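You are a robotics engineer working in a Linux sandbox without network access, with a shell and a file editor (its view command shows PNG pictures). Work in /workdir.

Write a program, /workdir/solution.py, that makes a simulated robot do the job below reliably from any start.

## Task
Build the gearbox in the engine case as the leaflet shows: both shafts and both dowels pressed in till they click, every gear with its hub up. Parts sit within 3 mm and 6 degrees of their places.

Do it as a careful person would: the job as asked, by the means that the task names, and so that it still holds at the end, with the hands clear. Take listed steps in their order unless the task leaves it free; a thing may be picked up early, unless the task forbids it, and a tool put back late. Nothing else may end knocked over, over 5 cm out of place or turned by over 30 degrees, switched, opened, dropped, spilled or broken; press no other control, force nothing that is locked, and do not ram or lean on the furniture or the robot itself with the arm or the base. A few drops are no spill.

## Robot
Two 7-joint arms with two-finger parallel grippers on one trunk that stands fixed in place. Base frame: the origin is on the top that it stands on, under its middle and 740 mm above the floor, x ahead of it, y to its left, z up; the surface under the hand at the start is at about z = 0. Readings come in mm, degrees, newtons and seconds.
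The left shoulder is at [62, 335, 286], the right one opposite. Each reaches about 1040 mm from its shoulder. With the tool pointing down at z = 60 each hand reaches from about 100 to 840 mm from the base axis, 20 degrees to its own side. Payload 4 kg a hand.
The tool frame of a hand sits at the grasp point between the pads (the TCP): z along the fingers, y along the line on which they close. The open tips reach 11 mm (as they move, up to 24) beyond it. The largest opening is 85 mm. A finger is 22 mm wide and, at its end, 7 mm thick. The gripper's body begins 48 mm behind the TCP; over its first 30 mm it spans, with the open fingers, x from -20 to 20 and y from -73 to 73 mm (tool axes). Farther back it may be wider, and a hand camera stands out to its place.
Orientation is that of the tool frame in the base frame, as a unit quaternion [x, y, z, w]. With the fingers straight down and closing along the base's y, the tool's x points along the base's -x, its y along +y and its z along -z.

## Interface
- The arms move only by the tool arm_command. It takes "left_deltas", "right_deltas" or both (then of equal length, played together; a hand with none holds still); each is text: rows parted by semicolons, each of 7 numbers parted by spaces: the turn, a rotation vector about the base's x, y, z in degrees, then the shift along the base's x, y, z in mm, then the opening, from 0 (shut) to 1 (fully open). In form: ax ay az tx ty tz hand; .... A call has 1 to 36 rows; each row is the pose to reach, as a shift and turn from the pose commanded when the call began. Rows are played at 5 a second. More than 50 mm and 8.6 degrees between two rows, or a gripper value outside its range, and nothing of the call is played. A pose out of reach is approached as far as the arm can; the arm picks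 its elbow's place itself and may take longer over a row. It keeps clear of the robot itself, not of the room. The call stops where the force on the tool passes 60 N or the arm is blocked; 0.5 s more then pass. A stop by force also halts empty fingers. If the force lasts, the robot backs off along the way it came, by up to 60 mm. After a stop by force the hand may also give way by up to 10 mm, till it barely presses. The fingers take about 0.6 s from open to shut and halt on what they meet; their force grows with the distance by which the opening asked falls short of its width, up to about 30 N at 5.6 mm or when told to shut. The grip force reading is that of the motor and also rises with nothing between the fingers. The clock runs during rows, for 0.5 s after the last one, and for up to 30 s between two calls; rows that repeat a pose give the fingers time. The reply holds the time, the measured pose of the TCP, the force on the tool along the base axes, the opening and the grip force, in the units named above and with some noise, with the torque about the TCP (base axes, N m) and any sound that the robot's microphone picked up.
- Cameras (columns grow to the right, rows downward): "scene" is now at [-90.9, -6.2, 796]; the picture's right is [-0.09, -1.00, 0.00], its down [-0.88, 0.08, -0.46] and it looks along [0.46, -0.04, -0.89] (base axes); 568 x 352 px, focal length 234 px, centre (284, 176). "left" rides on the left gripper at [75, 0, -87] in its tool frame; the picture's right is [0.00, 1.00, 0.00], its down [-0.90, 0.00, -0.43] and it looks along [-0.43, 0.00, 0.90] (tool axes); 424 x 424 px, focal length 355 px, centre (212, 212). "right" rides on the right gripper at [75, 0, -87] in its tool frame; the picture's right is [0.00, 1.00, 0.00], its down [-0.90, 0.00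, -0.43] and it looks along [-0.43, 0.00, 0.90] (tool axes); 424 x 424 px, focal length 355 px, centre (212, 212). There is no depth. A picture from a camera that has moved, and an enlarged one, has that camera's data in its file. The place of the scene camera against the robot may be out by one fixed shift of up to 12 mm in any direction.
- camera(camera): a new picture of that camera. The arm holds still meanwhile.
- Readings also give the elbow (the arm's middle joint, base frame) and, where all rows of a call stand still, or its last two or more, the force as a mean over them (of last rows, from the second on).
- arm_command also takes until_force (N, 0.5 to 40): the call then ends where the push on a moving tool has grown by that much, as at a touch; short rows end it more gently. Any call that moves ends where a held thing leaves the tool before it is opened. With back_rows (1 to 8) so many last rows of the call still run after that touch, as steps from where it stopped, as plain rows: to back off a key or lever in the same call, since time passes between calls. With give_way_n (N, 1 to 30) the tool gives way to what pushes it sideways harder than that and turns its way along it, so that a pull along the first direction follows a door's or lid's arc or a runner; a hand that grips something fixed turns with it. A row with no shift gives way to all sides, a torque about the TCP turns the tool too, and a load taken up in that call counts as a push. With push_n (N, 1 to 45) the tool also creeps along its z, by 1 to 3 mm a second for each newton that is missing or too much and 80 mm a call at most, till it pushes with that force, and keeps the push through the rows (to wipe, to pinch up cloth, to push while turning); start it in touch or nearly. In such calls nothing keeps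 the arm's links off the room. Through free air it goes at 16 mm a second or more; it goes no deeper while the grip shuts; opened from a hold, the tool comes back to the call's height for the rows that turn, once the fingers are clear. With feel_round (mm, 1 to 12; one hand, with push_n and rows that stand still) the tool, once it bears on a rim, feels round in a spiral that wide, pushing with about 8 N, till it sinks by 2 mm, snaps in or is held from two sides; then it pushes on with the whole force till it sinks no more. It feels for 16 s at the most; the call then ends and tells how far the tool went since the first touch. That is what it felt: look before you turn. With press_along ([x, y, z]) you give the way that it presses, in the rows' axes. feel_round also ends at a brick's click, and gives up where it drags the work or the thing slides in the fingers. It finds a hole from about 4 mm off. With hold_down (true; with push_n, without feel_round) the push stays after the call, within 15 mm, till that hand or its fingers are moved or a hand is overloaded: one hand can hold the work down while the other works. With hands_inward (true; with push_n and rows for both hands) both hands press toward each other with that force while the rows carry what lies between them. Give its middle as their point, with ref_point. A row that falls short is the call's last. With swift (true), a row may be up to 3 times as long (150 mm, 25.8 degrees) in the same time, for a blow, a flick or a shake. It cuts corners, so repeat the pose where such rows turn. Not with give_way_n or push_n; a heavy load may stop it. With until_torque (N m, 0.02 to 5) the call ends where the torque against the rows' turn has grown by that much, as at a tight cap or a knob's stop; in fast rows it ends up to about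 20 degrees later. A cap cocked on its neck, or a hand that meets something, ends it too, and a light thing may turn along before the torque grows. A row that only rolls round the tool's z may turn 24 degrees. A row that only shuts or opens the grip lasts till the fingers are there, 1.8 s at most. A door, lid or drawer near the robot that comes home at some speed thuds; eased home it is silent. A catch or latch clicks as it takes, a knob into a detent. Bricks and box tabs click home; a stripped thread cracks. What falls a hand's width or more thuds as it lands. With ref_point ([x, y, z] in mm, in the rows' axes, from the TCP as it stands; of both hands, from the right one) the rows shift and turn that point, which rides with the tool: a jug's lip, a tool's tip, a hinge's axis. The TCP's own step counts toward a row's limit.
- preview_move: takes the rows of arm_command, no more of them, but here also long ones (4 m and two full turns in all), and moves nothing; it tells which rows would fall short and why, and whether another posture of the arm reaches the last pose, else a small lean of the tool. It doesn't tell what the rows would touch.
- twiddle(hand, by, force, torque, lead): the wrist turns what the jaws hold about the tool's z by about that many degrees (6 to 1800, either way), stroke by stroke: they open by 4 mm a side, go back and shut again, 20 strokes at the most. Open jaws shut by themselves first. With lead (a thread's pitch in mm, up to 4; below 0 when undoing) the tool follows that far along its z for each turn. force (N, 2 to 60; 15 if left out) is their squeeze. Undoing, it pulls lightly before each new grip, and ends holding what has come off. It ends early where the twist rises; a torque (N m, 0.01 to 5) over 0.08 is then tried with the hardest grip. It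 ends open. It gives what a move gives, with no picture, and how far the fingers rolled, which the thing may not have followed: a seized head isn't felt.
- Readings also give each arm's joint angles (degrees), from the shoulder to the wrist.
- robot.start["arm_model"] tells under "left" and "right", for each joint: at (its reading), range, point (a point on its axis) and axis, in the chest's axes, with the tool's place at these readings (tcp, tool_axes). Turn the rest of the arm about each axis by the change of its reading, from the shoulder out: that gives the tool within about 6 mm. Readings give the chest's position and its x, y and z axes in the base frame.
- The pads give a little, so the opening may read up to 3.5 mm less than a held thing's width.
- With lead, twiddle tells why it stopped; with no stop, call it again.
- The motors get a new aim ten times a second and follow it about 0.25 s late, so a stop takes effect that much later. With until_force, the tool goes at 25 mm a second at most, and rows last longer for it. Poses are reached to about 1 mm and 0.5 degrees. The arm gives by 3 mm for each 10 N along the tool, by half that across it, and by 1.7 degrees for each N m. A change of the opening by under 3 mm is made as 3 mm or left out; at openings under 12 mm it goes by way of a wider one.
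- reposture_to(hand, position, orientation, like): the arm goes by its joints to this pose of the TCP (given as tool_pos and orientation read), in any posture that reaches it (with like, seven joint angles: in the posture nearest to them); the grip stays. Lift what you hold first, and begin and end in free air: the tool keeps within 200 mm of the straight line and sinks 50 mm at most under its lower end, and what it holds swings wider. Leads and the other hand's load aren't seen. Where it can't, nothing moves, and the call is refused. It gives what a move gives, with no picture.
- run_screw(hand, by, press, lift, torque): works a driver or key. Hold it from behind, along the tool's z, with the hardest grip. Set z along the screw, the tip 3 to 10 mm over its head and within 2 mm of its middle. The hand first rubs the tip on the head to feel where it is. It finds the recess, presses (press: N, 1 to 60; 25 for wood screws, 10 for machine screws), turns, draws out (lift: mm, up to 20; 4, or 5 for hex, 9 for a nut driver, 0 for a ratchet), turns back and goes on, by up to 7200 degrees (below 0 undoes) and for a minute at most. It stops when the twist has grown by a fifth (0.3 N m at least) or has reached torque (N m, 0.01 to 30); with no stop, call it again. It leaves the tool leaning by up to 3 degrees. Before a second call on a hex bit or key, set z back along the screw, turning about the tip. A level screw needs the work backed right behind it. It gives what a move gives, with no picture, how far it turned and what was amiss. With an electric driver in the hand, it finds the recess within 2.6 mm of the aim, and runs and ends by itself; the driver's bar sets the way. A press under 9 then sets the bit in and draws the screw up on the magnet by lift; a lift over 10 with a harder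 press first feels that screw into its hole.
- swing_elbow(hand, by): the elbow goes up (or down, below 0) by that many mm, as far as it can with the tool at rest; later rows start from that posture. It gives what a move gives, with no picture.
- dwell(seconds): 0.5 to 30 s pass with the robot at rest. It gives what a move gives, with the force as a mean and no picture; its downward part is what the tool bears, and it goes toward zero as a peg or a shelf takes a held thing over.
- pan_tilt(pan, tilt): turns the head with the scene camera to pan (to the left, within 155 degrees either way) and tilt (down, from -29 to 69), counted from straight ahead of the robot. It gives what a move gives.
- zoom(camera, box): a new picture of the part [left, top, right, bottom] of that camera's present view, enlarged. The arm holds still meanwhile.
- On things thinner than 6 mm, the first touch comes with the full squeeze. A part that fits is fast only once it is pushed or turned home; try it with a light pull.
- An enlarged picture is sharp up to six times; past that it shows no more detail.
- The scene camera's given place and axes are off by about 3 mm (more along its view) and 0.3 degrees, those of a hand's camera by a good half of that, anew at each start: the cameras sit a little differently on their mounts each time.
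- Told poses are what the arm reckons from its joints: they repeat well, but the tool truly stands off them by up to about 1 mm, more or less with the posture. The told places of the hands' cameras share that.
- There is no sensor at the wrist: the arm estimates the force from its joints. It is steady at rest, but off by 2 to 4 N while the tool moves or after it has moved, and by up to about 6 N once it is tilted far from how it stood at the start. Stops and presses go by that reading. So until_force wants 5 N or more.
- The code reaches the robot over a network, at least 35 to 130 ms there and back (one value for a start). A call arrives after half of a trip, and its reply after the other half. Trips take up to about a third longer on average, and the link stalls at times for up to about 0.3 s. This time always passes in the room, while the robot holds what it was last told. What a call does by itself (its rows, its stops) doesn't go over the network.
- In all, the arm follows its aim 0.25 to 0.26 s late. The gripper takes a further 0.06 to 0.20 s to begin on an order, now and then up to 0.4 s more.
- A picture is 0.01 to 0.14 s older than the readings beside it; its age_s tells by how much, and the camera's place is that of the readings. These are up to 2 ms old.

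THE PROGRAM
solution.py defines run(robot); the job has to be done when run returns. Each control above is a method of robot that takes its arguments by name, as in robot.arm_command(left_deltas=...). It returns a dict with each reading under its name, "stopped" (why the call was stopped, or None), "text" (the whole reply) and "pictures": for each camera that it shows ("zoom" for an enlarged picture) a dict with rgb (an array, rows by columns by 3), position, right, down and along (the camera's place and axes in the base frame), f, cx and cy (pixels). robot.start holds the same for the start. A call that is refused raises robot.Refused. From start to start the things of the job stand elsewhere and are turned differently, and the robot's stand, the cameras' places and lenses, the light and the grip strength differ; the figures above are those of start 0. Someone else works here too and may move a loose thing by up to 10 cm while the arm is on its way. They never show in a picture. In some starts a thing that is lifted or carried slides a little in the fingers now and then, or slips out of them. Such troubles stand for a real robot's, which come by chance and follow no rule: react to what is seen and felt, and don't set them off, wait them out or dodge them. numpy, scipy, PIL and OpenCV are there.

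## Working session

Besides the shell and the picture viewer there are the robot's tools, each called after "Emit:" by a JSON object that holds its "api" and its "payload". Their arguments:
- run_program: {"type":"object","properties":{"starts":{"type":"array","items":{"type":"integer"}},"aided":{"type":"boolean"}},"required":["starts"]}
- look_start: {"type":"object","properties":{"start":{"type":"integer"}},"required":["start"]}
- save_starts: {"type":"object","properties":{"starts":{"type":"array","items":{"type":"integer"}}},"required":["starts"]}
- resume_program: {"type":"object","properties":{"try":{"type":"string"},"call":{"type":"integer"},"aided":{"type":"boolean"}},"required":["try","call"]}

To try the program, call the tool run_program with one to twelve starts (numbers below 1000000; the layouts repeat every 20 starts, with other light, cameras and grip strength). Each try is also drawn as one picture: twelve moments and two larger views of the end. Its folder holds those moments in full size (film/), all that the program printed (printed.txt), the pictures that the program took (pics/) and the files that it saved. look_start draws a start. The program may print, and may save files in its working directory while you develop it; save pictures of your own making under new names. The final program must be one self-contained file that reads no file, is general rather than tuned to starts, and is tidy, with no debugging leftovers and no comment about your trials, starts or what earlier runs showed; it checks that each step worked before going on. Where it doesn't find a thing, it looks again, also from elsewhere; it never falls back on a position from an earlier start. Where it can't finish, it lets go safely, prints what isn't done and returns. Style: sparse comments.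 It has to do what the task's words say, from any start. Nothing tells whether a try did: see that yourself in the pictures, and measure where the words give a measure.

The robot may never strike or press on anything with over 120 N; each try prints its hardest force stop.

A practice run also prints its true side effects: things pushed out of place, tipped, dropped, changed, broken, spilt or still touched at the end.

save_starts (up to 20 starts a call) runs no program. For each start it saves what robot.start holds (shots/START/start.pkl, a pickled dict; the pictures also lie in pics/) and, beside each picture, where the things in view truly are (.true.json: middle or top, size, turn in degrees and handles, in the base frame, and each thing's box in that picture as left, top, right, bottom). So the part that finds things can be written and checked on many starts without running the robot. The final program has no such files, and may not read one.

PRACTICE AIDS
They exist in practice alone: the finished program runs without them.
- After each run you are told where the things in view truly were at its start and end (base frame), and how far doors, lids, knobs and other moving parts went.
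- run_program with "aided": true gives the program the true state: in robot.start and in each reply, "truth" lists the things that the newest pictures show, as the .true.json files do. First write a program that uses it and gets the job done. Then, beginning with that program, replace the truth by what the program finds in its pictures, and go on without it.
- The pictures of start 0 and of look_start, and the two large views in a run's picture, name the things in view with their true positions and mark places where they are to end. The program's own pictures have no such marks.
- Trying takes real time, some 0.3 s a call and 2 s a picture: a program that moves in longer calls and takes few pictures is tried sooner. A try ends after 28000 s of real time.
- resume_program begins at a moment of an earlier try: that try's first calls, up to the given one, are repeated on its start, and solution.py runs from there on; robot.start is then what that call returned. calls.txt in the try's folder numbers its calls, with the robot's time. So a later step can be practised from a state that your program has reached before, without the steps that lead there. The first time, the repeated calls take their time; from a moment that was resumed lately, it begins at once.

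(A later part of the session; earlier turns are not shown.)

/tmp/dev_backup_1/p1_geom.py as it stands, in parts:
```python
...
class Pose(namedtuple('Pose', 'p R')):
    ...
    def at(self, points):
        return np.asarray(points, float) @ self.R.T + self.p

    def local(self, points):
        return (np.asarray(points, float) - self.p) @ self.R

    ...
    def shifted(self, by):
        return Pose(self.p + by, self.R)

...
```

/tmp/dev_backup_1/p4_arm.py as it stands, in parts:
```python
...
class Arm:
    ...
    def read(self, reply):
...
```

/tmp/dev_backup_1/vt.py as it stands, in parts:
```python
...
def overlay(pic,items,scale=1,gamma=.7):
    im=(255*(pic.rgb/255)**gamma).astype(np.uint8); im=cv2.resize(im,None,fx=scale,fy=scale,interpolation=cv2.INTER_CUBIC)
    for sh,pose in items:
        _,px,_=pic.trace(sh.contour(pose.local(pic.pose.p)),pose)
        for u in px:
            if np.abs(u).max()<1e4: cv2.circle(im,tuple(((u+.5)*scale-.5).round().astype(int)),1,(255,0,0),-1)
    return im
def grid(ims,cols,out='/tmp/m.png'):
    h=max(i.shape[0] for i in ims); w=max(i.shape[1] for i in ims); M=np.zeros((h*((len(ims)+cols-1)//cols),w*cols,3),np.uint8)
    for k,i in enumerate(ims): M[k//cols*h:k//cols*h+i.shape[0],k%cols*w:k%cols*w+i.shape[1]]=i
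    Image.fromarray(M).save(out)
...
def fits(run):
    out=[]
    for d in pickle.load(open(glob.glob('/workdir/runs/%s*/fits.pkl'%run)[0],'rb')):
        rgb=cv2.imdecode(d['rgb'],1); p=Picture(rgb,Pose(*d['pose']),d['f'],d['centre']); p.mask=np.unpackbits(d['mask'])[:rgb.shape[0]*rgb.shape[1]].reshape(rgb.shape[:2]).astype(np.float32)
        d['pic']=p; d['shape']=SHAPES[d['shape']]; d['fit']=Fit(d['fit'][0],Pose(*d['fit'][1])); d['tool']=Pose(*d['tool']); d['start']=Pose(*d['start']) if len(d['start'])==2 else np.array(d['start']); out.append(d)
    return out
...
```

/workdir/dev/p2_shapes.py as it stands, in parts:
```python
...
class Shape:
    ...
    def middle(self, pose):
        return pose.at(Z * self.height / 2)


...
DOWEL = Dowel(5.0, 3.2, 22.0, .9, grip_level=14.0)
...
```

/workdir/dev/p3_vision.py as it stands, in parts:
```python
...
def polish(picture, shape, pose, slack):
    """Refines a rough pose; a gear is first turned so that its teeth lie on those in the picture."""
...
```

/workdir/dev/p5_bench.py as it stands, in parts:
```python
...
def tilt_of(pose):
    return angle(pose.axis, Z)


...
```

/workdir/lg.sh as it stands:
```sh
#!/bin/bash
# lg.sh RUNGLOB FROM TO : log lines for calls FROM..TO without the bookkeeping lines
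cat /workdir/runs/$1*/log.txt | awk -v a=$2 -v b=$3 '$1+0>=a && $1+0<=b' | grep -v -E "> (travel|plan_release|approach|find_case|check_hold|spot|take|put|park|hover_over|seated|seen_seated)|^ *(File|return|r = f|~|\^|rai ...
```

```bash
cd /workdir; ./lg.sh 038_start131 325 346 210; cat dev/p5_bench.py
```

```text
325 580.3 . rep l [303.3 348.2 262.6] az33 t0.4 F [-0.8 1. 0.5] w 47.7 
326 584.4 . rep l [264.4 90. 227.9] az45 t0.2 F [0.6 0.7 0.2] w 47.7 
327 585.4 . arm l [264.6 90.2 227.9] az45 t0.3 F [0.2 0.6 0. ] w 43.7 
327 585.4 > examine second dowel
328 585.4 ~ find 0.81 [277.5 99.9 18.4] moved [ 2.3 -1. 0.5] tilt 91.2
328 585.4 ~ refine 0.81 [277.4 99.7 17. ] moved [0. 0. 0.] tilt 90.0
328 585.4 = True TRUE [277.0, 102.0, 17.0] t90 err [ 0.4 -2.3 0. ] t90
329 589.5 . rep l [265.4 112.4 143. ] az41 t24.9 F [-0.4 -0.6 0.4] w 43.7 
330 592.2 . rep l [296.9 122.2 82.4] az48 t44.9 F [ 0.4 -0.4 0.9] w 43.7 
331 593.6 . arm l [297.8 122.1 82.4] az48 t44.9 F [0.3 0. 0.8] w 16.7 
331 593.6 = grasp 16.6 left [287.9 111.3 38.1] w 10 open 17
332 594.9 . arm l [297.8 121.8 52.3] az48 t44.9 F [ 0.6 -0.1 1.1] w 16.7 
333 594.9 ~ polish 0.90 [277.4 102.2 16.1] moved [ 0. 2.5 -0.9] tilt 90.0
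334 596.8 . arm l {'uf': 8} [287.5 114.3 37.2] az48 t44.9 F [0.8 0.6 1.2] w 16.7 
335 598.0 . arm l [287.8 114. 37.2] az48 t44.9 F [0.4 0.2 0.4] w 9.9 
336 599.8 . arm l [288.1 113.9 77.1] az48 t44.9 F [ 0.3 1.2 -0.7] w 9.9 
336 599.8 = stand 2.5 [ 248.4 -242.7 38.7] open 22
337 601.9 . arm l [287.9 114. 180.3] az48 t45.0 F [ 0.4 -0.3 0. ] w 9.9 
338 605.5 . rep l [350.7 222.3 105.6] az23 t18.7 F [-0.4 -1.2 0.4] w 9.9 
339 609.0 . rep l [465.5 22.5 149.5] az-10 t36.4 F [ 0.4 1.7 -1.2] w 9.9 
340 612.4 . rep l [ 248.9 -242.3 179.5] az-60 t45.3 F [-0.8 1.2 -0.3] w 9.9 
341 614.0 . arm l [ 248.3 -242.7 73.4] az-60 t45.3 F [-0.1 1.1 -0.4] w 9.9 
342 614.0 ~ polish 0.98 [ 3.7 0. 25.8] moved [ 0. 0. -0.3] tilt 134.9
342 614.0 = True TRUE [260.0, -262.0, 59.0] t179 err [-1.2 1.1 -1.2] t0
342 614.0 = stand 2.5 [ 248.5 -242.7 38.7] open 22
343 616.4 . arm l {'uf': 8} [ 248.6 -242.7 45.9] az-60 t45.3 F [0.5 0.3 1.2] w 9.9 
344 618.0 . arm l {'uf': 6} [ 248.8 -242.9 38.6] az-60 t45.3 F [-0.3 1.8 -0.3] w 9.9 
345 619.3 . arm l [ 248.8 -242.9 38.5] az-60 t45.3 F [-0.3 1.8 -0.2] w 22.0 
346 620.5 . arm l [ 248.3 -242.5 74. ] az-60 t45.3 F [-1. 0.3 -1. ] w 22.0 
346 620.5 > advance second dowel


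# ---------------------------------------------------------------- the bench and what lies on it

class Part:
    def __init__(self, name, shape, place, level):
        self.name, self.shape = name, shape
        self.seat = Pose(np.r_[place, level].astype(float), np.eye(3))
        self.pose = self.lost_at = None
        self.fitted = False
        self.tried = []
        self.misses = self.fumbles = 0
        self.pressed_in = isinstance(shape, Shaft) or shape is DOWEL
        self.entry = BOSS_TOP if shape is DOWEL else DECK if self.pressed_in else SHAFT_TOP


def tilt_of(pose):
    return angle(pose.axis, Z)


def covers(outline, pose, point, margin=0.0):
    corners = cv2.convexHull(outline[:, :2].astype(np.float32))
    return cv2.pointPolygonTest(corners, tuple(pose.local(point)[:2].tolist()), True) > -margin


def outdone(picture, shape, fit):
    """Whether a gear of another size fits better in the same place."""
    rivals = [gear for gear in SILVER + BLACK if gear is not shape and isinstance(shape, Gear) and fit.score < .72]
    return any(polish(picture, gear, fit.pose, SLACK).score > fit.score + .05 for gear in rivals)


def likely_places(view, shape, middle):
    rough = sweep(view, shape, middle, tilts(13, 26), peaks=10, cell=2)
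    return [shape.middle(fit.pose) for fit in distinct(rough, shape, 12)[:6]]


def peaks_of(field, view, middle, least, apart):
    """Points at the height of the view's middle where a field over the view is high, highest first."""
    found = []
    while len(found) < 8 and field.max() > least:
        place = cv2.minMaxLoc(field)[3]
        found.append(view.lift(place, middle[2]))
        cv2.circle(field, place, int(apart * view.density(middle)), -1, -1)
    return found


def busy_spots(view, middle):
    """Where edges run in all directions, as they do on a gear."""
    edges = view.directions(.7)
    every, real, imag = (cv2.GaussianBlur(field, (0, 0), 8 * view.density(middle))
                         for field in (np.abs(edges), edges.real.copy(), edges.imag.copy()))
    return peaks_of(every - np.hypot(real, imag), view, middle, .15, 35)


def fine_detail(view):
    logs = np.log(view.rgb + 12)
    return cv2.GaussianBlur(logs, (0, 0), .8) - cv2.GaussianBlur(logs, (0, 0), 6)


def novelty(view, earlier):
    """High on the edges that none of the earlier views has; lower where a part hid the ground in them."""
    now, around, edges = fine_detail(view), np.ones((3, 3)), np.abs(view.edges(.7))
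    excess = np.min([np.maximum(now - cv2.dilate(then, around), cv2.erode(then, around) - now).max(2)
                     for then in map(fine_detail, earlier)], 0)
    return np.clip(10 * excess - .3, 0, 1) * edges / (edges + 4 * FAINT ** 2) * view.mask * (.3 + .7 * earlier[0].mask)


def steel_spots(view, middle):
    """Where small patches of bright bare steel show."""
    warm, green, bright = tints(cv2.GaussianBlur(view.rgb, (0, 0), 1))
    table = green > np.percentile(green, 90) - .03
    steel = (np.clip((.07 - green) / .05, 0, 1) * np.clip((.33 - warm + np.median(warm[table])) / .12, 0, 1)
             * np.clip((bright - np.median(bright[table]) + .1) / .25, 0, 1) * view.mask)
    near, far = (cv2.GaussianBlur(steel, (0, 0), size * view.density(middle)) for size in (3, 14))
    return peaks_of(near - 2 * far, view, middle, .1, 14)


Record = namedtuple('Record', 'picture board case')
SLACK = 4, 4, 3, 5, 5, 5


class Bench:
    def __init__(self):
        self.board = self.case = self.leaflet = None
        self.parts = [Part(*step) for step in STEPS]
        self.mistakes = []

    def loose(self):
        return [part for part in self.parts if not part.fitted]

    def pose_of(self, part):
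        return self.case @ part.seat if part.fitted else part.pose

    def at_seat(self, part, pose):
        """Whether a part stands at its seat, or at least in it if it is one to be pressed home."""
        off = part.shape.middle(pose) - part.shape.middle(self.case @ part.seat)
        upright = tilt_of(pose) < 6 or part.shape.two_way and tilt_of(pose) > 174
        return upright and np.hypot(*off[:2]) < 3 and abs(off[2]) < 8

    def obscure(self, part):
        """Whether a part shows poorly as it lies: in the case, or as a gear on its edge."""
        on_edge = isinstance(part.shape, Gear) and abs(part.pose.axis[2]) < .5
        return on_edge or covers(CASE_HULL, self.case, part.shape.middle(part.pose), part.shape.radius)

    def bodies(self, without=(), swell=1.0):
        return [self.pose_of(part).at(piece * [swell, swell, 1]) for part in self.parts
                if part not in without and self.pose_of(part) for piece in part.shape.pieces()]

    def known(self, without=()):
        """The bodies that a search for other parts has to overlook."""
        return [self.leaflet.at(LEAFLET_SHEET), *self.bodies(without, 1.12)]

    def shift(self, by):
        self.board, self.case, self.leaflet = (pose.shifted(by) for pose in (self.board, self.case, self.leaflet))
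        for part in self.parts:
            part.pose = part.pose and part.pose.shifted(by)

    def ground(self, point, margin=0.0):
        if covers(CASE_WALL, self.case, point):
            return self.case.p[2] + CASE_FLOOR
        return max([0] + [solid[:, 2].max() for solid in (BOARD_BLOCK, MAT_BLOCK, RACK_BLOCK)
                          if covers(solid, self.board, point, margin)])

    def above_ground(self, shape, pose, leeway=5):
        return all(point[2] > self.ground(point, -3) - leeway for point in pose.at(shape.hull))

    def in_rack(self, pose, eye):
        foot = eye + (pose.p - eye) * (RACK_FLOOR - eye[2]) / (pose.p - eye)[2]
        return tilt_of(pose) < 20 and np.linalg.norm(self.board.at(RACK_HOLES) - foot, axis=1).min() < 9

    def rested(self, shape, pose, eye, most=np.inf):
        """Slides a fitted pose along the line of sight till the part stands on what is under it."""
        middle = shape.middle(pose)
        level = self.ground(middle, shape.radius / 2)
        if isinstance(shape, Shaft):
            level = RACK_FLOOR if self.in_rack(pose, eye) else self.ground(pose.p)
        elif 9 < tilt_of(pose) % 90 < 81:
            level = min(self.ground(point, -2) for point in pose.at(shape.hull))
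        gap = pose.at(shape.hull)[:, 2].min() - level
        if gap > 4 and covers(CASE_HULL, self.case, middle, shape.radius / 2):
            return pose
        return pose.shifted(-gap * (middle - eye) / (middle - eye)[2]) if abs(gap) < most else pose

    def settled(self, picture, shape, pose):
        """A fitted pose put to rest; one that is nearly level is fitted again as quite level."""
        level = np.round(pose.axis[2]) * Z if abs(pose.axis[2]) > .7 else unit(pose.axis * [1, 1, 0])
        if angle(pose.axis, level) < (4 if self.above_ground(shape, pose, 2) else 10):
            pose = Pose(shape.middle(pose) - level * shape.height / 2, swing(pose.axis, level) @ pose.R)
            doubt = max(shape.height / 8, 5) if level[2] else 5 + shape.radius / 3
            pose = self.rested(shape, pose, picture.pose.p, doubt)
            return refine(picture, shape, pose, [2, 2, .05, .03, .03, 3], (1, .5, .3)).pose
        return self.rested(shape, pose, picture.pose.p, 2 + 15 / shape.radius)

    def find_board(self, picture):
        middle = np.array([330.0, 0, 6])
        view = picture.warped(middle, -Z, .5, (620, 320))
        rough = sweep(view, BOARD, middle, [turn(Z, a) for a in np.arange(-102, -77, 1.0)])[0]
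        return refine(picture, BOARD, rough.pose, [15, 15, 15, .3, .3, 2], (8, 4, 2, 1))

    def find_case(self, picture):
        middle = self.board.at([0, 0, 14 + CASE.height / 2])
        view = picture.warped(middle, -Z, 1, (330, 220))
        rough = sweep(view, CASE, middle, [self.board.R @ turn(Z, a) for a in range(-40, 41, 2)])[0]
        return refine(picture, CASE, rough.pose, [5, 5, .1, .05, .05, 2], (2, 1, .6))

    def find_leaflet(self, picture):
        middle = self.board.at([0, 210, LEAFLET.height / 2])
        view = picture.warped(middle, -Z, .7, (400, 130))
        rough = sweep(view, LEAFLET, middle, [self.board.R @ turn(Z, a) for a in np.arange(-15, 15.1, .5)])[0]
        return refine(picture, LEAFLET, rough.pose, [5, 5, .1, .1, .1, 2], (3, 2, 1))

    def rule_out(self, part):
        self.mistakes.append((part.shape, part.shape.middle(part.pose)))
        part.pose = None

    def mistaken(self, shape, point):
        return any(s is shape and np.linalg.norm((point - place)[:2]) < 12 for s, place in self.mistakes)

    def recognise(self, picture, shape, places, least, within=5, attitudes=None, guess=None):
        """The best pose of a shape near one of the places, if it fits well enough."""
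        best = Fit(least, None)
        for place in filter(picture.faces, places):
            fit = find(picture, shape, place, within, SLACK, attitudes, guess)
            if isinstance(shape, Shaft) and tilt_of(fit.pose) < 20:
                # Seen along its length, a shaft tells little of how far away it is.
                fit = polish(picture, shape, self.rested(shape, fit.pose, picture.pose.p), SLACK)
            if (fit.score > best.score and looks_right(picture, shape, fit) and not outdone(picture, shape, fit)
                    and not self.mistaken(shape, shape.middle(self.rested(shape, fit.pose, picture.pose.p)))):
                best = fit
            if best.score > .7:
                break
        return best.pose

    def scan(self, picture, centre, half, wanted):
        """Looks for the wanted parts, lying as parts mostly do, within half (along y and x) of a point."""
        middle, picture, missing = np.r_[centre[:2], 16], picture.without([]), list(wanted)

        def overview():
            return picture.warped(middle, -Z, 1.3, half)

        def settle(part, pose):
            part.pose = pose
            missing.remove(part)
            picture.hide(pose.at(part.shape.hull * [1.15, 1.15, 1]))

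        def claim(part, places, least, within=5):
            attitudes = part.shape.attitudes()[:1 + part.shape.two_way]
            pose = self.recognise(picture, part.shape, places, least, within, attitudes)
            if pose:
                settle(part, self.rested(part.shape, pose, picture.pose.p))

        for part in [part for part in missing if part.pose and picture.sees(part.shape.middle(part.pose))]:
            if polish(picture, part.shape, part.pose, [2, 2, 1, 2, 2, 3]).score > (.35 if part.shape is DOWEL else .55):
                settle(part, part.pose)
        for part in [part for part in missing if isinstance(part.shape, Shaft)]:
            claim(part, self.board.at(RACK_HOLES) + Z * Shaft.height / 2, .45)
        picture = picture.without([*map(self.case.at, CASE_POSTS), *self.known(wanted)])
        by_size = [part for shape in (*SILVER, *BLACK, BUSH) for part in missing if part.shape is shape]
        for part in by_size:
            claim(part, likely_places(overview(), part.shape, middle), .66)
        picture.hide(self.case.at(CASE_HULL))
        for part in [part for part in by_size if not part.pose]:
            claim(part, busy_spots(overview(), middle), .5, 22)
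        spots = steel_spots(overview(), middle)
        for part in [part for part in missing if part.shape is DOWEL]:
            while spots and part in missing:
                claim(part, [spots.pop(0)], .55 if picture.pose.p[2] < HEAD_LEVEL else .45 if part.pose else .35)

    def levels(self, shape, point):
        """Heights at which the middle of a fallen part may be."""
        return self.ground(point) + np.linspace(6, max(shape.height / 2, 32), 3)

    def record(self, picture):
        return Record(picture.without(self.known()), self.board, self.case)

    def changes(self, picture, record, shape, centre, half):
        """For each spot that has changed since the record, places on the line of sight where a part may lie."""
        middle = np.r_[centre[:2], 24]
        earlier = [record.picture.moved(now @ then.inverse())
                   for now, then in ((self.board, record.board), (self.case, record.case))]
        view, *earlier = (p.warped(middle, -Z, 1.3, half) for p in (picture.without(self.known()), *earlier))
        size = np.hypot(shape.radius, shape.height / 2)
        field = cv2.GaussianBlur(novelty(view, earlier), (0, 0), .55 * size)
        return [[view.lift(view.project(spot), level) for level in self.levels(shape, spot)]
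                for spot in peaks_of(field, view, middle, min(.12, 2.2 / size), 1.5 * size)[:4]]
```

```bash
cd /workdir; cat dev/vt.py; cat dev/p3_vision.py
```

```text
import sys,glob,pickle,time
src=''.join(open('/workdir/dev/'+f).read() for f in sorted(__import__('os').listdir('/workdir/dev')) if f[0]=='p' and f[1].isdigit())
exec(compile(src,'lib','exec'))
from PIL import Image
np.set_printoptions(suppress=True,precision=2,linewidth=200)
NAMES={'largest silver gear':SILVER[0],'large silver gear':SILVER[1],'small silver gear':SILVER[2],'smallest silver gear':SILVER[3],'small black gear':BLACK[0],'middle black gear':BLACK[1],'large black gear':BLACK[2],'bronze bush':BUSH,'hollow dowel':DOWEL,'black main shaft':MAIN_SHAFT,'silver countershaft':COUNTERSHAFT}
def overlay(pic,items,scale=1,gamma=.7):
    im=(255*(pic.rgb/255)**gamma).astype(np.uint8); im=cv2.resize(im,None,fx=scale,fy=scale,interpolation=cv2.INTER_CUBIC)
    for sh,pose in items:
        _,px,_=pic.trace(sh.contour(pose.local(pic.pose.p)),pose)
        for u in px:
            if np.abs(u).max()<1e4: cv2.circle(im,tuple(((u+.5)*scale-.5).round().astype(int)),1,(255,0,0),-1)
    return im
def grid(ims,cols,out='/tmp/m.png'):
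    h=max(i.shape[0] for i in ims); w=max(i.shape[1] for i in ims); M=np.zeros((h*((len(ims)+cols-1)//cols),w*cols,3),np.uint8)
    for k,i in enumerate(ims): M[k//cols*h:k//cols*h+i.shape[0],k%cols*w:k%cols*w+i.shape[1]]=i
    Image.fromarray(M).save(out)
import json
def truth(start,extra=()):
    T=list(extra)
    for f in glob.glob('/workdir/shots/%d/pics/*.true.json'%(start%20)):
        d=json.load(open(f)); T+=d if isinstance(d,list) else d.get('things',[])
    out=[]
    for t in T:
        if not any(o['name']==t['name'] and np.linalg.norm(np.subtract(o['centre'],t['centre']))<5 for o in out): out.append(t)
    return out
def surveys():
    for f in sorted(glob.glob('/workdir/runs/*_start*/survey.pkl')):
        c=pickle.load(open(f,'rb')); n=int(f.split('start')[1].split('/')[0]); yield n,Picture.of(c),truth(n,c.get('truth',()))
SHAPES = [CASE, MAIN_SHAFT, COUNTERSHAFT, *SILVER, *BLACK, BUSH, DOWEL, BOARD, LEAFLET, PADS]
class Fake:
    def __init__(s,n): s.start=pickle.load(open('/workdir/shots/%d/start.pkl'%n,'rb'))
def fits(run):
    out=[]
    for d in pickle.load(open(glob.glob('/workdir/runs/%s*/fits.pkl'%run)[0],'rb')):
        rgb=cv2.imdecode(d['rgb'],1); p=Picture(rgb,Pose(*d['pose']),d['f'],d['centre']); p.mask=np.unpackbits(d['mask'])[:rgb.shape[0]*rgb.shape[1]].reshape(rgb.shape[:2]).astype(np.float32)
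        d['pic']=p; d['shape']=SHAPES[d['shape']]; d['fit']=Fit(d['fit'][0],Pose(*d['fit'][1])); d['tool']=Pose(*d['tool']); d['start']=Pose(*d['start']) if len(d['start'])==2 else np.array(d['start']); out.append(d)
    return out
def state(run,n):
    d=glob.glob('/workdir/runs/%s*'%run)[0]; s=pickle.load(open(d+'/state%03d.pkl'%n,'rb')); P=lambda t: t and Pose(*t)
    job=Job(Fake(int(d.split('start')[1])%20)); b=job.bench; b.board,b.case,b.leaflet=P(s['board']),P(s['case']),P(s['leaflet'])
    for p,(pose,f) in zip(b.parts,s['parts']): p.pose,p.fitted=P(pose),f
    for a,v in zip(job.arms,s['arms']):
        a.pose,a.aim,a.hold,a.joints,a.width,a.opening=P(v['pose']),P(v['aim']),P(v['hold']),v['joints'],v['width'],v['opening']; a.load=None if v['load'] is None else b.parts[v['load']]
    job.arm=job.arms[s['active']]; job.truth=s['truth']; return job
def mosaic(run,n):
    c=pickle.load(open(glob.glob('/workdir/runs/%s*'%run)[0]+'/mosaic%03d.pkl'%n,'rb')); return Picture(c['rgb'],Pose(*c['pose']),c['f'],c['centre'])
def shots(run,point,lo=0,hi=10**6,hand=True):
    "pictures of a run that show a point"
    d=glob.glob('/workdir/runs/%s*'%run)[0]
    for f in sorted(glob.glob(d+'/pics/*.png')):
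        n=int(f.split('/')[-1].split('_')[0])
        if not lo<=n<=hi: continue
        j=json.load(open(f[:-4]+'.json'))
        if hand!=(j['position'][2]<600): continue
        j['rgb']=np.array(Image.open(f).convert('RGB')); j['position']=np.array(j['position']); p=Picture.of(j)
        u=p.project(point)
        if p.pose.local(point)[2]>30 and (u>40).all() and (u<np.array(p.rgb.shape[1::-1])-40).all(): yield n,p

# ---------------------------------------------------------------- vision

Fit = namedtuple('Fit', 'score pose')
FAINT, HUE_WEIGHT = .07, 2.5
HEAD_LEVEL = 600


class Picture:
    def __init__(self, rgb, pose, f, centre):
        self.rgb, self.pose, self.f, self.centre = rgb.astype(np.float32), pose, f, np.array(centre, float)
        self.mask = np.ones(rgb.shape[:2], np.float32)
        self.slopes = {}

    @classmethod
    def of(cls, shot, shift=0):
        pose = Pose(shot['position'] + shift, np.column_stack([shot['right'], shot['down'], shot['along']]))
        return cls(shot['rgb'], pose, shot['f'], (shot['cx'] - .5, shot['cy'] - .5))

    def project(self, points):
        local = self.pose.local(points)
        return self.centre + self.f * local[..., :2] / local[..., 2:]

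    def ray(self, pixel):
        return self.pose.R @ np.r_[(np.asarray(pixel) - self.centre) / self.f, 1]

    def lift(self, pixel, z):
        ray = self.ray(pixel)
        return self.pose.p + ray * (z - self.pose.p[2]) / ray[2]

    def density(self, point):
        return self.f / self.pose.local(point)[2]

    def hide(self, points):
        """Leaves the part of the picture that a convex body covers out of all matching."""
        ahead = points[self.pose.local(points)[:, 2] > 10]
        if len(ahead) > 2:
            cv2.fillConvexPoly(self.mask, cv2.convexHull(self.project(ahead).round().astype(np.int32)), 0)

    def without(self, bodies):
        other = Picture(self.rgb, self.pose, self.f, self.centre)
        other.mask = self.mask.copy()
        for body in bodies:
            other.hide(body)
        return other

    def moved(self, motion):
        """The picture that the camera would have taken had it been moved along with the things."""
        other = self.without([])
        other.pose = motion @ self.pose
        return other

    def shows(self, pixels):
        return sample(self.mask, pixels) > .99

    def faces(self, point):
        pixel = self.project(point)
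        return self.pose.local(point)[2] > 10 and (pixel > 0).all() and (pixel < self.mask.shape[::-1]).all()

    def sees(self, point):
        return self.faces(point) and self.shows(self.project([point]))[0]

    def colour(self, points):
        u, v = self.project(points).T
        return np.stack([map_coordinates(self.rgb[..., c], [v, u], order=1, mode='nearest') for c in range(3)], -1)

    def warped(self, point, along, density, half):
        """The same view, turned to look along a direction and cut to +-half mm round a point."""
        R = swing(self.pose.axis, along) @ self.pose.R if along[2] > -.999 else np.array([-Y, -X, -Z]).T
        local = (point - self.pose.p) @ R
        size = np.ceil(np.broadcast_to(half, 2) * density).astype(int)
        f = density * local[2]
        centre = size - f * local[:2] / local[2]
        source = np.array([[self.f, 0, self.centre[0]], [0, self.f, self.centre[1]], [0, 0, 1]])
        target = np.array([[f, 0, centre[0]], [0, f, centre[1]], [0, 0, 1]])
        shrink = self.density(point) / density
        rgb = cv2.GaussianBlur(self.rgb, (0, 0), .4 * shrink) if shrink > 1.5 else self.rgb
        warp = source @ self.pose.R.T @ R @ np.linalg.inv(target), tuple(2 * size + 1)
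        rgb = cv2.warpPerspective(rgb, *warp, None, cv2.INTER_CUBIC | cv2.WARP_INVERSE_MAP, cv2.BORDER_REPLICATE)
        view = Picture(np.clip(rgb, 0, 255), Pose(self.pose.p, R), f, centre)
        view.mask = cv2.warpPerspective(self.mask, *warp, None, cv2.INTER_NEAREST | cv2.WARP_INVERSE_MAP)
        return view

    def edges(self, blur):
        """Squared gradient of the log colours as complex numbers, so that light and dark sides count alike."""
        blur = max(round(blur * 2) / 2, .7)
        if blur not in self.slopes:
            logs = np.log(self.rgb + 12)
            smooth = cv2.GaussianBlur(logs + HUE_WEIGHT * (logs - logs.mean(2, keepdims=True)), (0, 0), blur)
            slope = cv2.Scharr(smooth, -1, 1, 0) + 1j * cv2.Scharr(smooth, -1, 0, 1)
            self.slopes[blur] = ((slope * np.float32(np.hypot(blur, .8) / 13)) ** 2).mean(2)
        return self.slopes[blur]

    def directions(self, blur):
        edges = self.edges(blur)
        return edges * self.mask / (np.abs(edges) + FAINT ** 2)

    def trace(self, contour, pose):
        """Points of a contour in the base frame, their pixels and the normals there."""
        points = pose.at(contour[:, :3])
        pixels = self.project(points)
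        ahead = self.project(points + .05 * contour[:, 3:] @ pose.R.T) - pixels
        return points, pixels, unit(ahead[:, ::-1] * [1, -1] + 1e-12)


def score_of(fit):
    return fit.score


def sample(field, pixels):
    return map_coordinates(field, [pixels[..., 1], pixels[..., 0]], order=1)


def doubled(normals):
    return (normals[:, 0] - 1j * normals[:, 1]) ** 2


def alignment(picture, contour, pose, blur):
    """For each point of a contour that shows, how well an edge of the picture runs along it."""
    _, pixels, normals = picture.trace(contour, pose)
    seen = picture.shows(pixels)
    edges = sample(picture.edges(blur * picture.density(pose.p)), pixels[seen])
    return (edges * doubled(normals[seen])).real / (np.abs(edges) + FAINT ** 2)


def agreement(picture, shape, pose):
    """How much of the shape's contour lies on edges of the picture: 0 for none, near 1 for all."""
    contour = shape.contour(pose.local(picture.pose.p))
    along = alignment(picture, contour, pose, .2)
    return along.sum() / max(len(along), shape.least_seen * len(contour))


def extent(pixels, density):
    """A weight for the length of a contour: of two that fit as well, the one that explains more is likelier."""
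    return np.sqrt(len(np.unique(np.round(pixels / density) @ [1, 1j])))


def sweep(view, shape, middle, turns, peaks=1, cell=1, within=None):
    """Slides the shape over the whole view in each attitude and lists the best places, best first."""
    field = cv2.GaussianBlur(view.directions(.7).view(np.float32).reshape(*view.rgb.shape[:2], 2), (0, 0), .7 * cell)
    field = np.ascontiguousarray(field[::cell, ::cell])
    found = []
    for R in turns:
        pose = Pose(middle - R[:, 2] * shape.height / 2, R)
        eye = pose.local(view.pose.p)
        _, pixels, normals = view.trace(shape.sketch(eye), pose)
        corner = np.floor(pixels.min(0))
        cells = np.round((pixels - corner) / cell).astype(int)
        if (cells.max(0)[::-1] >= field.shape[:2]).any():
            continue
        stencil = np.zeros(cells.max(0)[::-1] + 1, np.complex64)
        np.add.at(stencil, (cells[:, 1], cells[:, 0]), doubled(normals).conj() / len(cells))
        scores = cv2.matchTemplate(field, stencil.view(np.float32).reshape(*stencil.shape, 2), cv2.TM_CCORR)
        weight = shape.trust(eye) * extent(pixels, view.density(middle))
        allowed = within and cv2.circle(np.zeros(scores.shape, np.uint8), (corner / cell).astype(int).tolist(),
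                                        int(within * view.density(middle) / cell), 1, -1)
        for _ in range(peaks):
            _, best, _, place = cv2.minMaxLoc(scores, allowed)
            shift = (cell * np.array(place) - corner) / view.density(middle)
            found.append(Fit(best * weight, pose.shifted(view.pose.R[:, :2] @ shift)))
            cv2.circle(scores, place, 20 // cell, -1, -1)
    return sorted(found, key=score_of, reverse=True)


def distinct(fits, shape, spacing):
    kept = []
    for fit in fits:
        if all(np.linalg.norm(shape.middle(fit.pose) - shape.middle(k.pose)) > spacing for k in kept):
            kept.append(fit)
    return kept


def edge_pull(picture, shape, pose, reach):
    """How the nearest edges draw on a contour, as normal equations for a shift and a turn of its pose."""
    density = picture.density(pose.p)
    span = max(reach * density, 1.0)
    steps = np.linspace(-2, 2, 17)
    points, pixels, normals = picture.trace(shape.contour(pose.local(picture.pose.p)), pose)
    across = pixels[:, None] + span * steps[:, None] * normals[:, None]
    edge = (sample(picture.edges(span / 3), across) * doubled(normals)[:, None]).real.clip(0)
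    pull = (edge * np.exp(-steps ** 2)) ** 1.5 + 1e-12
    offset = pull @ steps / pull.sum(1)
    strength = edge.max(1)
    weight = picture.shows(pixels) * strength / (strength + FAINT ** 2) / (1 + (2 * offset) ** 2)
    weight /= max(span / 20, .05 * density) ** 2 * len(weight)
    local = picture.pose.local(points)
    push = np.c_[normals, -(normals * local[:, :2]).sum(1) / local[:, 2]] @ picture.pose.R.T
    push *= picture.f / local[:, 2:]
    J = np.hstack([push, np.cross(points - pose.p, push)])
    return J.T * weight @ np.c_[J, 1.3 * offset * span]


def refine(picture, shape, pose, slack, reaches=(1.2, .6, .3), others=()):
    """Draws the contour onto the nearest edges. The slack holds the doubt in x, y, z (mm) and their turns (deg)."""
    start, pictures = pose, (picture, *others)
    doubt = np.r_[slack[:3], np.radians(slack[3:])]
    for reach in np.repeat(reaches, 3):
        system = sum(edge_pull(view, shape, pose, reach) for view in pictures)
        gone = np.r_[pose.p - start.p, Rotation.from_matrix(pose.R @ start.R.T).as_rotvec()]
        change = np.linalg.solve(system[:, :6] + np.diag(doubt ** -2), system[:, 6] - gone / doubt ** 2)
        pose = Pose(pose.p + change[:3], Rotation.from_rotvec(change[3:]).as_matrix() @ pose.R)
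    return Fit(np.mean([agreement(view, shape, pose) for view in pictures]), pose)


def polish(picture, shape, pose, slack):
    """Refines a rough pose; a gear is first turned so that its teeth lie on those in the picture."""
    for reaches in ((1.2, .8), (.8, .5, .3)):
        pose = max((Pose(pose.p, pose.R @ turn(Z, spin)) for spin in shape.spins),
                   key=lambda spun: agreement(picture, shape, spun))
        fit = refine(picture, shape, pose, slack, reaches)
        pose = fit.pose
    return fit


def triangulate(shape, pictures, poses):
    """The best fit of a shaft to two pictures, from the places of its ends in each."""
    ends = [pose.at([[0, 0, 0], [0, 0, shape.height]]) for pose in poses]
    ends[1] = ends[1][::1 if poses[0].axis @ poses[1].axis > 0 else -1]
    eyes = np.array([picture.pose.p for picture in pictures])
    crossings = []
    for seen in zip(*ends):
        rays = unit(np.array(seen) - eyes)
        across = np.eye(3) - rays[:, :, None] * rays[:, None]
        crossings.append(np.linalg.solve(across.sum(0), np.einsum('nij,nj->i', across, eyes)))
    middle, axis = np.mean(crossings, 0), unit(crossings[1] - crossings[0])
    guesses = [*poses, *(Pose(middle - way * shape.height / 2, swing(Z, way)) for way in (axis, -axis))]
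    fits = [refine(pictures[0], shape, guess, [4] * 6, (1.5, 1, .6, .3), pictures[1:]) for guess in guesses]
    return max(fits, key=score_of)


def tints(rgb):
    """Warmth, greenness and brightness of colours."""
    r, g, b = np.moveaxis(np.log(rgb + 12), -1, 0)
    return r - b, g - (r + b) / 2, (r + g + b) / 3


def looks_right(picture, shape, fit):
    """Tells the bush and the shafts by their colour, and a dowel from ribs and holes by its sheen."""
    pose = fit.pose
    if shape is BUSH:
        return tints(np.median(picture.colour(pose.at(cylinder(10.2, shape.height))), 0))[0] > .35
    if isinstance(shape, Shaft) and pose.axis[2] > .97:
        own, usual = np.median(picture.colour(pose.at(cylinder(2, 45, 55, 65))), 0), np.median(picture.rgb, (0, 1))
        return (tints(own)[2] < tints(usual)[2] - .5) == (shape is MAIN_SHAFT)
    if shape is DOWEL and picture.pose.p[2] < HEAD_LEVEL and fit.score < .72:
        sheen = shape.sheen(pose.local(picture.pose.p))
        return abs(pose.axis[2]) < .5 and alignment(picture, sheen, pose, .4).sum() > .4 * len(sheen)
    return True


def find(picture, shape, middle, within, slack, attitudes=None, guess=None):
    """The best fit of a part whose middle lies within so many mm of the line of sight to a point."""
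    def merit(fit):
        eye = fit.pose.local(picture.pose.p)
        pixels = picture.trace(shape.contour(eye), fit.pose)[1]
        level = fit.pose.axis[2] > .997 or shape.two_way and abs(fit.pose.axis[2]) < .15
        odds = shape.trust(eye) * (shape.level_bias if level else 1) * (1 if looks_right(picture, shape, fit) else .5)
        return fit.score * odds * extent(pixels, picture.density(fit.pose.p))

    sight = unit(middle - picture.pose.p)
    view = picture.warped(middle, sight, min(picture.density(middle), 2.0),
                          np.hypot(shape.radius, shape.height / 2) * 1.15 + within)
    rough = [fit.pose for turns in attitudes or shape.attitudes()
             for fit in sweep(view, shape, middle, turns, within=within + 3)[:2]]
    best = max((polish(picture, shape, pose, slack) for pose in rough + [guess] * bool(guess)), key=merit)
    if isinstance(shape, Gear):
        # Leaning as far to the other side of the line of sight, a round thing looks much the same.
        flip = swing(best.pose.axis, turn(sight, 180) @ best.pose.axis)
        mirrored = polish(picture, shape, pivoted(best.pose, shape.middle(best.pose), flip), slack)
        best = max(best, mirrored, key=lambda fit: merit(fit) * (7 + abs(fit.pose.axis[2])))
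    return best
```

```bash
cd /workdir; cat > /tmp/h1.py <<'E'
exec(open('/workdir/dev/vt.py').read())
import os
ims=[]
for run in sorted(os.listdir('/workdir/runs')):
    if run[:3] not in ('034','035','038') or not os.path.exists('/workdir/runs/%s/fits.pkl'%run): continue
    for d in fits(run):
        if d['where']!='check_hold' or d['shape'] is not DOWEL: continue
        p,sh,hold=d['pic'],DOWEL,d['start']
        ts=[t for t in d['truth'] if t['name']=='hollow dowel']
        if not ts: continue
        m=d['tool'].at(sh.middle(hold)); t=min(ts,key=lambda t:np.linalg.norm(m-t['centre']))
        tr=d['tool'].local(t['centre'])
        slack=[.05,.2,2,.05,.05,5]
        alts=[polish(p,sh,hold.shifted(s*hold.axis),slack) for s in range(-9,10,3)]
        e=lambda f:(sh.middle(f.pose)-tr)@hold.axis
        best=max(alts,key=score_of)
        if abs(e(best)-e(d['fit']))>.7 or abs(e(d['fit']))>2 or d['fit'].score<.8:
            print(run,d['n'],'t%.0f'%tilt_of(hold),'fit %.2f e%.1f'%(d['fit'].score,e(d['fit'])),'best %.2f e%.1f'%(best.score,e(best)),' '.join('%.2f/%.0f'%(a.score,e(a)) for a in alts))
            if run=='038_start131': ims+= [overlay(p,[(sh,d['fit'].pose)]),overlay(p,[(sh,best.pose)])]
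        else: print('.',end='')
grid(ims,2)
E
python3 /tmp/h1.py
```

```text
034_start102 245 t135 fit 0.98 e0.6 best 0.99 e4.4 0.79/-10 0.77/-7 0.80/-3 0.98/1 0.99/4 0.99/8 0.83/13
.034_start102 307 t45 fit 0.99 e-1.6 best 0.99 e-5.5 0.78/-14 0.89/-10 0.99/-6 0.99/-2 0.91/2 0.89/6 0.84/10
..034_start103 268 t180 fit 0.74 e-0.5 best 0.74 e-0.5 0.22/-12 0.24/-11 0.74/-1 0.74/-1 0.74/-1 0.44/9 0.43/10
.034_start103 319 t180 fit 0.79 e1.0 best 0.79 e1.0 0.17/-10 0.21/-6 0.79/1 0.79/1 0.79/1 0.28/7 0.35/10
034_start106 252 t45 fit 0.75 e1.4 best 0.75 e1.4 0.38/-8 0.45/-4 0.53/-4 0.75/1 0.72/0 0.43/2 0.03/13
.034_start106 309 t45 fit 0.73 e0.9 best 0.76 e1.5 0.40/-9 0.43/-9 0.76/2 0.73/1 0.61/0 0.28/8 0.15/14
034_start106 329 t180 fit 0.71 e-0.2 best 0.71 e-0.2 0.16/-12 0.71/-0 0.71/-0 0.71/-0 0.71/-0 0.39/9 0.40/10
.034_start110 325 t170 fit 0.66 e-0.4 best 0.68 e1.3 0.06/-8 0.06/-5 0.65/-1 0.66/-0 0.67/0 0.68/1 0.30/13
..034_start111 271 t45 fit 0.75 e0.7 best 0.81 e1.6 0.43/-9 0.39/-8 0.81/2 0.75/1 0.64/-0 0.33/5 -0.03/12
034_start111 289 t180 fit 0.72 e-0.3 best 0.72 e-0.3 0.31/-11 0.31/-11 0.72/-0 0.72/-0 0.72/-0 0.23/8 0.25/8
034_start111 316 t135 fit 0.99 e1.5 best 0.99 e5.4 0.80/-10 0.81/-6 0.87/-2 0.99/1 0.99/5 0.98/10 0.79/14
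.034_start112 248 t45 fit 0.98 e-0.2 best 0.99 e-4.0 0.86/-12 0.98/-8 0.99/-4 0.98/-0 0.92/3 0.84/7 0.81/11
034_start112 266 t180 fit 0.77 e0.8 best 0.77 e0.8 0.22/-10 0.23/-9 0.77/1 0.77/1 0.77/1 0.42/9 0.41/10
..034_start112 317 t180 fit 0.74 e0.6 best 0.74 e0.7 0.14/-11 0.22/-10 0.74/1 0.74/1 0.74/1 0.22/7 0.36/10
034_start113 264 t45 fit 0.99 e-3.2 best 0.99 e-3.2 0.77/-16 0.89/-11 0.99/-7 0.99/-3 0.97/1 0.92/4 0.88/8
034_start113 282 t180 fit 0.70 e0.4 best 0.70 e0.5 0.21/-11 0.26/-10 0.70/0 0.70/0 0.70/0 0.21/5 0.24/10
034_start113 302 t45 fit 0.77 e-0.1 best 0.77 e-0.1 0.45/-8 0.42/-7 0.48/-4 0.77/-0 0.71/-1 0.21/6 0.11/14
.034_start114 262 t45 fit 0.83 e-0.4 best 0.85 e0.4 0.43/-9 0.42/-8 0.85/0 0.83/-0 0.47/4 0.43/3 0.14/14
.034_start114 306 t135 fit 0.81 e0.5 best 0.81 e1.6 0.04/-13 0.29/-4 0.81/2 0.81/1 0.47/6 0.49/7 0.54/9
.034_start115 247 t135 fit 0.99 e1.7 best 0.99 e5.6 0.80/-9 0.79/-6 0.84/-2 0.99/2 0.99/6 0.98/10 0.81/14
.034_start115 327 t135 fit 0.98 e2.2 best 0.98 e2.2 0.77/-9 0.80/-5 0.90/-2 0.98/2 0.98/6 0.77/11 0.71/15
034_start115 346 t180 fit 0.74 e0.8 best 0.74 e0.8 0.16/-10 0.17/-9 0.74/1 0.74/1 0.74/1 0.23/8 0.32/10
034_start116 264 t45 fit 0.75 e-0.4 best 0.87 e0.8 0.51/-10 0.51/-10 0.87/1 0.75/-0 0.62/-1 0.26/8 0.25/11
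034_start116 282 t180 fit 0.54 e-0.2 best 0.54 e-0.2 0.15/-13 0.15/-7 0.54/-0 0.54/-0 0.54/-0 0.22/4 0.33/9
034_start116 282 t175 fit 0.77 e2.9 best 0.80 e2.3 0.15/-10 0.77/1 0.79/2 0.80/2 0.77/3 0.29/7 0.27/8
..034_start117 245 t45 fit 0.99 e-2.1 best 0.99 e-2.1 0.80/-15 0.85/-11 0.99/-6 0.99/-2 0.96/2 0.88/6 0.87/9
034_start117 264 t180 fit 0.78 e0.6 best 0.78 e0.6 0.27/-11 0.28/-10 0.78/1 0.78/1 0.78/1 0.32/9 0.34/10
034_start117 286 t45 fit 0.80 e0.4 best 0.80 e0.4 0.58/-6 0.64/-7 0.71/1 0.80/0 0.76/-1 -0.10/10 0.05/13
.035_start118 273 t135 fit 0.99 e1.6 best 0.99 e5.6 0.79/-10 0.79/-6 0.83/-2 0.99/2 0.99/6 0.97/10 0.81/14
...035_start119 263 t45 fit 0.78 e0.2 best 0.78 e0.2 0.48/-9 0.47/-8 0.74/1 0.78/0 0.66/-0 0.40/7 0.26/11
035_start119 280 t180 fit 0.79 e0.4 best 0.79 e0.4 0.16/-10 0.13/-9 0.79/0 0.79/0 0.79/0 0.11/7 0.17/10
.035_start119 334 t180 fit 0.77 e-0.0 best 0.77 e-0.0 0.29/-10 0.28/-9 0.77/-0 0.77/-0 0.77/-0 0.31/9 0.36/9
035_start120 267 t45 fit 0.78 e-0.0 best 0.78 e-0.0 0.48/-8 0.41/-8 0.72/0 0.78/-0 0.63/-1 0.19/10 0.08/14
035_start120 285 t180 fit 0.79 e0.4 best 0.79 e0.4 0.19/-10 0.18/-9 0.79/0 0.79/0 0.79/0 0.20/4 0.20/10
...035_start121 270 t180 fit 0.71 e-0.1 best 0.71 e-0.1 0.24/-11 0.17/-7 0.71/-0 0.71/-0 0.71/-0 0.26/8 0.28/8
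035_start121 296 t45 fit 0.74 e0.3 best 0.74 e0.3 0.52/-9 0.52/-10 0.72/1 0.74/0 0.69/-0 0.26/6 0.16/14
035_start121 315 t180 fit 0.72 e-4.4 best 0.73 e-4.4 0.32/-13 0.32/-13 0.72/-4 0.72/-4 0.73/-4 0.71/-4 0.37/4
035_start122 245 t45 fit 0.78 e0.2 best 0.85 e1.1 0.51/-10 0.50/-9 0.85/1 0.78/0 0.64/-0 0.40/4 0.21/13
035_start122 262 t180 fit 0.77 e-0.6 best 0.77 e-0.6 0.28/-11 0.25/-11 0.77/-1 0.77/-1 0.77/-1 0.37/8 0.37/9
..035_start123 360 t45 fit 0.99 e-0.7 best 0.99 e-4.6 0.81/-13 0.99/-9 0.99/-5 0.99/-1 0.93/3 0.85/7 0.80/10
035_start123 377 t180 fit 0.62 e0.3 best 0.62 e0.3 0.31/-10 0.29/-10 0.62/0 0.62/0 0.61/0 0.29/3 0.27/9
035_start123 404 t135 fit 0.99 e2.2 best 0.99 e6.2 0.77/-9 0.82/-5 0.90/-2 0.99/2 0.99/6 0.98/10 0.77/15
035_start123 487 t45 fit 0.99 e-2.3 best 0.99 e-6.2 0.79/-15 0.93/-10 0.99/-6 0.99/-2 0.95/1 0.90/5 0.84/9
.....035_start125 242 t45 fit 0.99 e-1.5 best 0.99 e-5.3 0.82/-14 0.98/-9 0.99/-5 0.99/-1 0.92/2 0.85/6 0.83/10
035_start125 262 t180 fit 0.78 e1.0 best 0.78 e1.0 0.27/-9 0.27/-9 0.78/1 0.78/1 0.78/1 0.78/1 0.33/9
035_start125 288 t135 fit 0.99 e1.1 best 0.99 e5.0 0.78/-10 0.82/-6 0.86/-3 0.99/1 0.99/5 0.99/9 0.81/13
...........035_start128 296 t55 fit 0.90 e-2.3 best 0.93 e1.8 0.67/-15 0.82/-11 0.85/-6 0.90/-2 0.93/2 0.90/6 0.86/10
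035_start128 302 t55 fit 0.90 e-1.6 best 0.92 e2.4 0.69/-14 0.81/-10 0.84/-6 0.90/-2 0.92/2 0.89/6 0.85/11
.035_start129 231 t45 fit 0.99 e-1.3 best 0.99 e-5.2 0.81/-14 0.97/-9 0.99/-5 0.99/-1 0.93/2 0.89/6 0.86/10
035_start129 250 t180 fit 0.73 e0.2 best 0.73 e0.2 0.24/-11 0.27/-10 0.73/0 0.73/0 0.73/0 0.26/7 0.31/9
035_start129 279 t45 fit 0.76 e0.0 best 0.77 e0.5 0.51/-10 0.59/-4 0.77/0 0.76/0 0.44/5 0.39/5 0.02/13
035_start129 298 t180 fit 0.77 e-0.3 best 0.77 e-0.2 0.29/-11 0.27/-10 0.77/-0 0.77/-0 0.77/-0 0.23/6 0.32/10
038_start130 258 t45 fit 0.77 e-0.2 best 0.77 e-0.2 0.61/-10 0.67/-8 0.75/1 0.77/-0 0.65/-1 0.31/9 0.30/8
038_start130 262 t45 fit 0.79 e-1.1 best 0.79 e-1.1 0.66/-11 0.65/-12 0.62/-3 0.79/-1 0.77/-2 0.43/4 0.27/10
.038_start130 308 t125 fit 0.93 e0.7 best 0.95 e5.0 0.23/-5 0.69/-8 0.77/-3 0.93/1 0.95/5 0.88/9 0.69/13
038_start130 327 t180 fit 0.74 e-1.3 best 0.75 e-1.3 0.18/-11 0.75/-1 0.74/-1 0.74/-1 0.74/-1 0.33/7 0.33/7
038_start131 291 t45 fit 0.77 e0.4 best 0.77 e0.4 0.43/-10 0.48/-8 0.72/1 0.77/0 0.71/-0 0.35/7 0.28/12
.038_start131 342 t135 fit 0.98 e-1.1 best 0.99 e2.7 0.78/-12 0.79/-8 0.82/-5 0.98/-1 0.99/3 0.99/7 0.86/11
038_start131 360 t180 fit 0.73 e-5.2 best 0.79 e-4.7 0.37/-15 0.37/-15 0.74/-5 0.73/-5 0.73/-5 0.79/-5 0.19/3
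038_start132 285 t45 fit 0.99 e-2.3 best 0.99 e-2.3 0.80/-15 0.97/-10 0.99/-6 0.99/-2 0.98/1 0.88/5 0.83/9
.038_start132 325 t45 fit 0.99 e-0.4 best 0.99 e-4.3 0.82/-13 0.99/-8 0.99/-4 0.99/-0 0.94/3 0.86/7 0.81/11
038_start132 344 t180 fit 0.74 e0.5 best 0.74 e0.5 0.19/-10 0.20/-10 0.74/0 0.74/0 0.74/1 0.30/10 0.30/10
.038_start133 291 t180 fit 0.69 e-0.2 best 0.69 e-0.2 0.26/-11 0.18/-7 0.69/-0 0.69/-0 0.69/-0 0.28/8 0.33/8
.038_start133 353 t180 fit 0.64 e-0.1 best 0.64 e-0.1 0.16/-11 0.22/-7 0.64/-0 0.64/-0 0.64/-0 0.27/9 0.29/9
.....038_start135 290 t180 fit 0.71 e-0.9 best 0.71 e-0.9 0.28/-12 0.17/-8 0.71/-1 0.71/-1 0.71/-1 0.32/8 0.32/8
........038_start137 286 t45 fit 0.99 e-2.2 best 0.99 e-6.0 0.81/-15 0.95/-10 0.99/-6 0.99/-2 0.94/2 0.90/5 0.86/9
..038_start138 266 t180 fit 0.79 e0.6 best 0.79 e0.6 0.16/-10 0.17/-9 0.79/1 0.79/1 0.79/1 0.27/6 0.29/9
038_start138 309 t45 fit 0.99 e-1.2 best 0.99 e-5.1 0.81/-14 0.98/-9 0.99/-5 0.99/-1 0.94/2 0.86/6 0.82/10
038_start138 329 t180 fit 0.75 e0.1 best 0.75 e0.1 0.20/-10 0.75/0 0.75/0 0.75/0 0.75/0 0.38/9 0.38/9
.038_start139 277 t180 fit 0.78 e-0.1 best 0.78 e-0.2 0.22/-11 0.22/-10 0.78/-0 0.78/-0 0.78/-0 0.37/10 0.38/10
038_start139 320 t135 fit 0.99 e2.4 best 0.99 e2.4 0.76/-9 0.79/-5 0.84/-1 0.99/2 0.99/6 0.86/11 0.79/15
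...038_start140 361 t45 fit 0.99 e-2.4 best 0.99 e-6.4 0.80/-15 0.92/-11 0.99/-6 0.99/-2 0.92/1 0.92/5 0.87/9
.038_start141 251 t45 fit 0.99 e-3.2 best 0.99 e-3.2 0.77/-16 0.90/-12 0.99/-7 0.99/-3 0.97/1 0.92/4 0.87/8
..038_start141 316 t180 fit 0.77 e-0.3 best 0.77 e-0.3 0.28/-11 0.27/-10 0.77/-0 0.77/-0 0.77/-0 0.29/8 0.31/9
```

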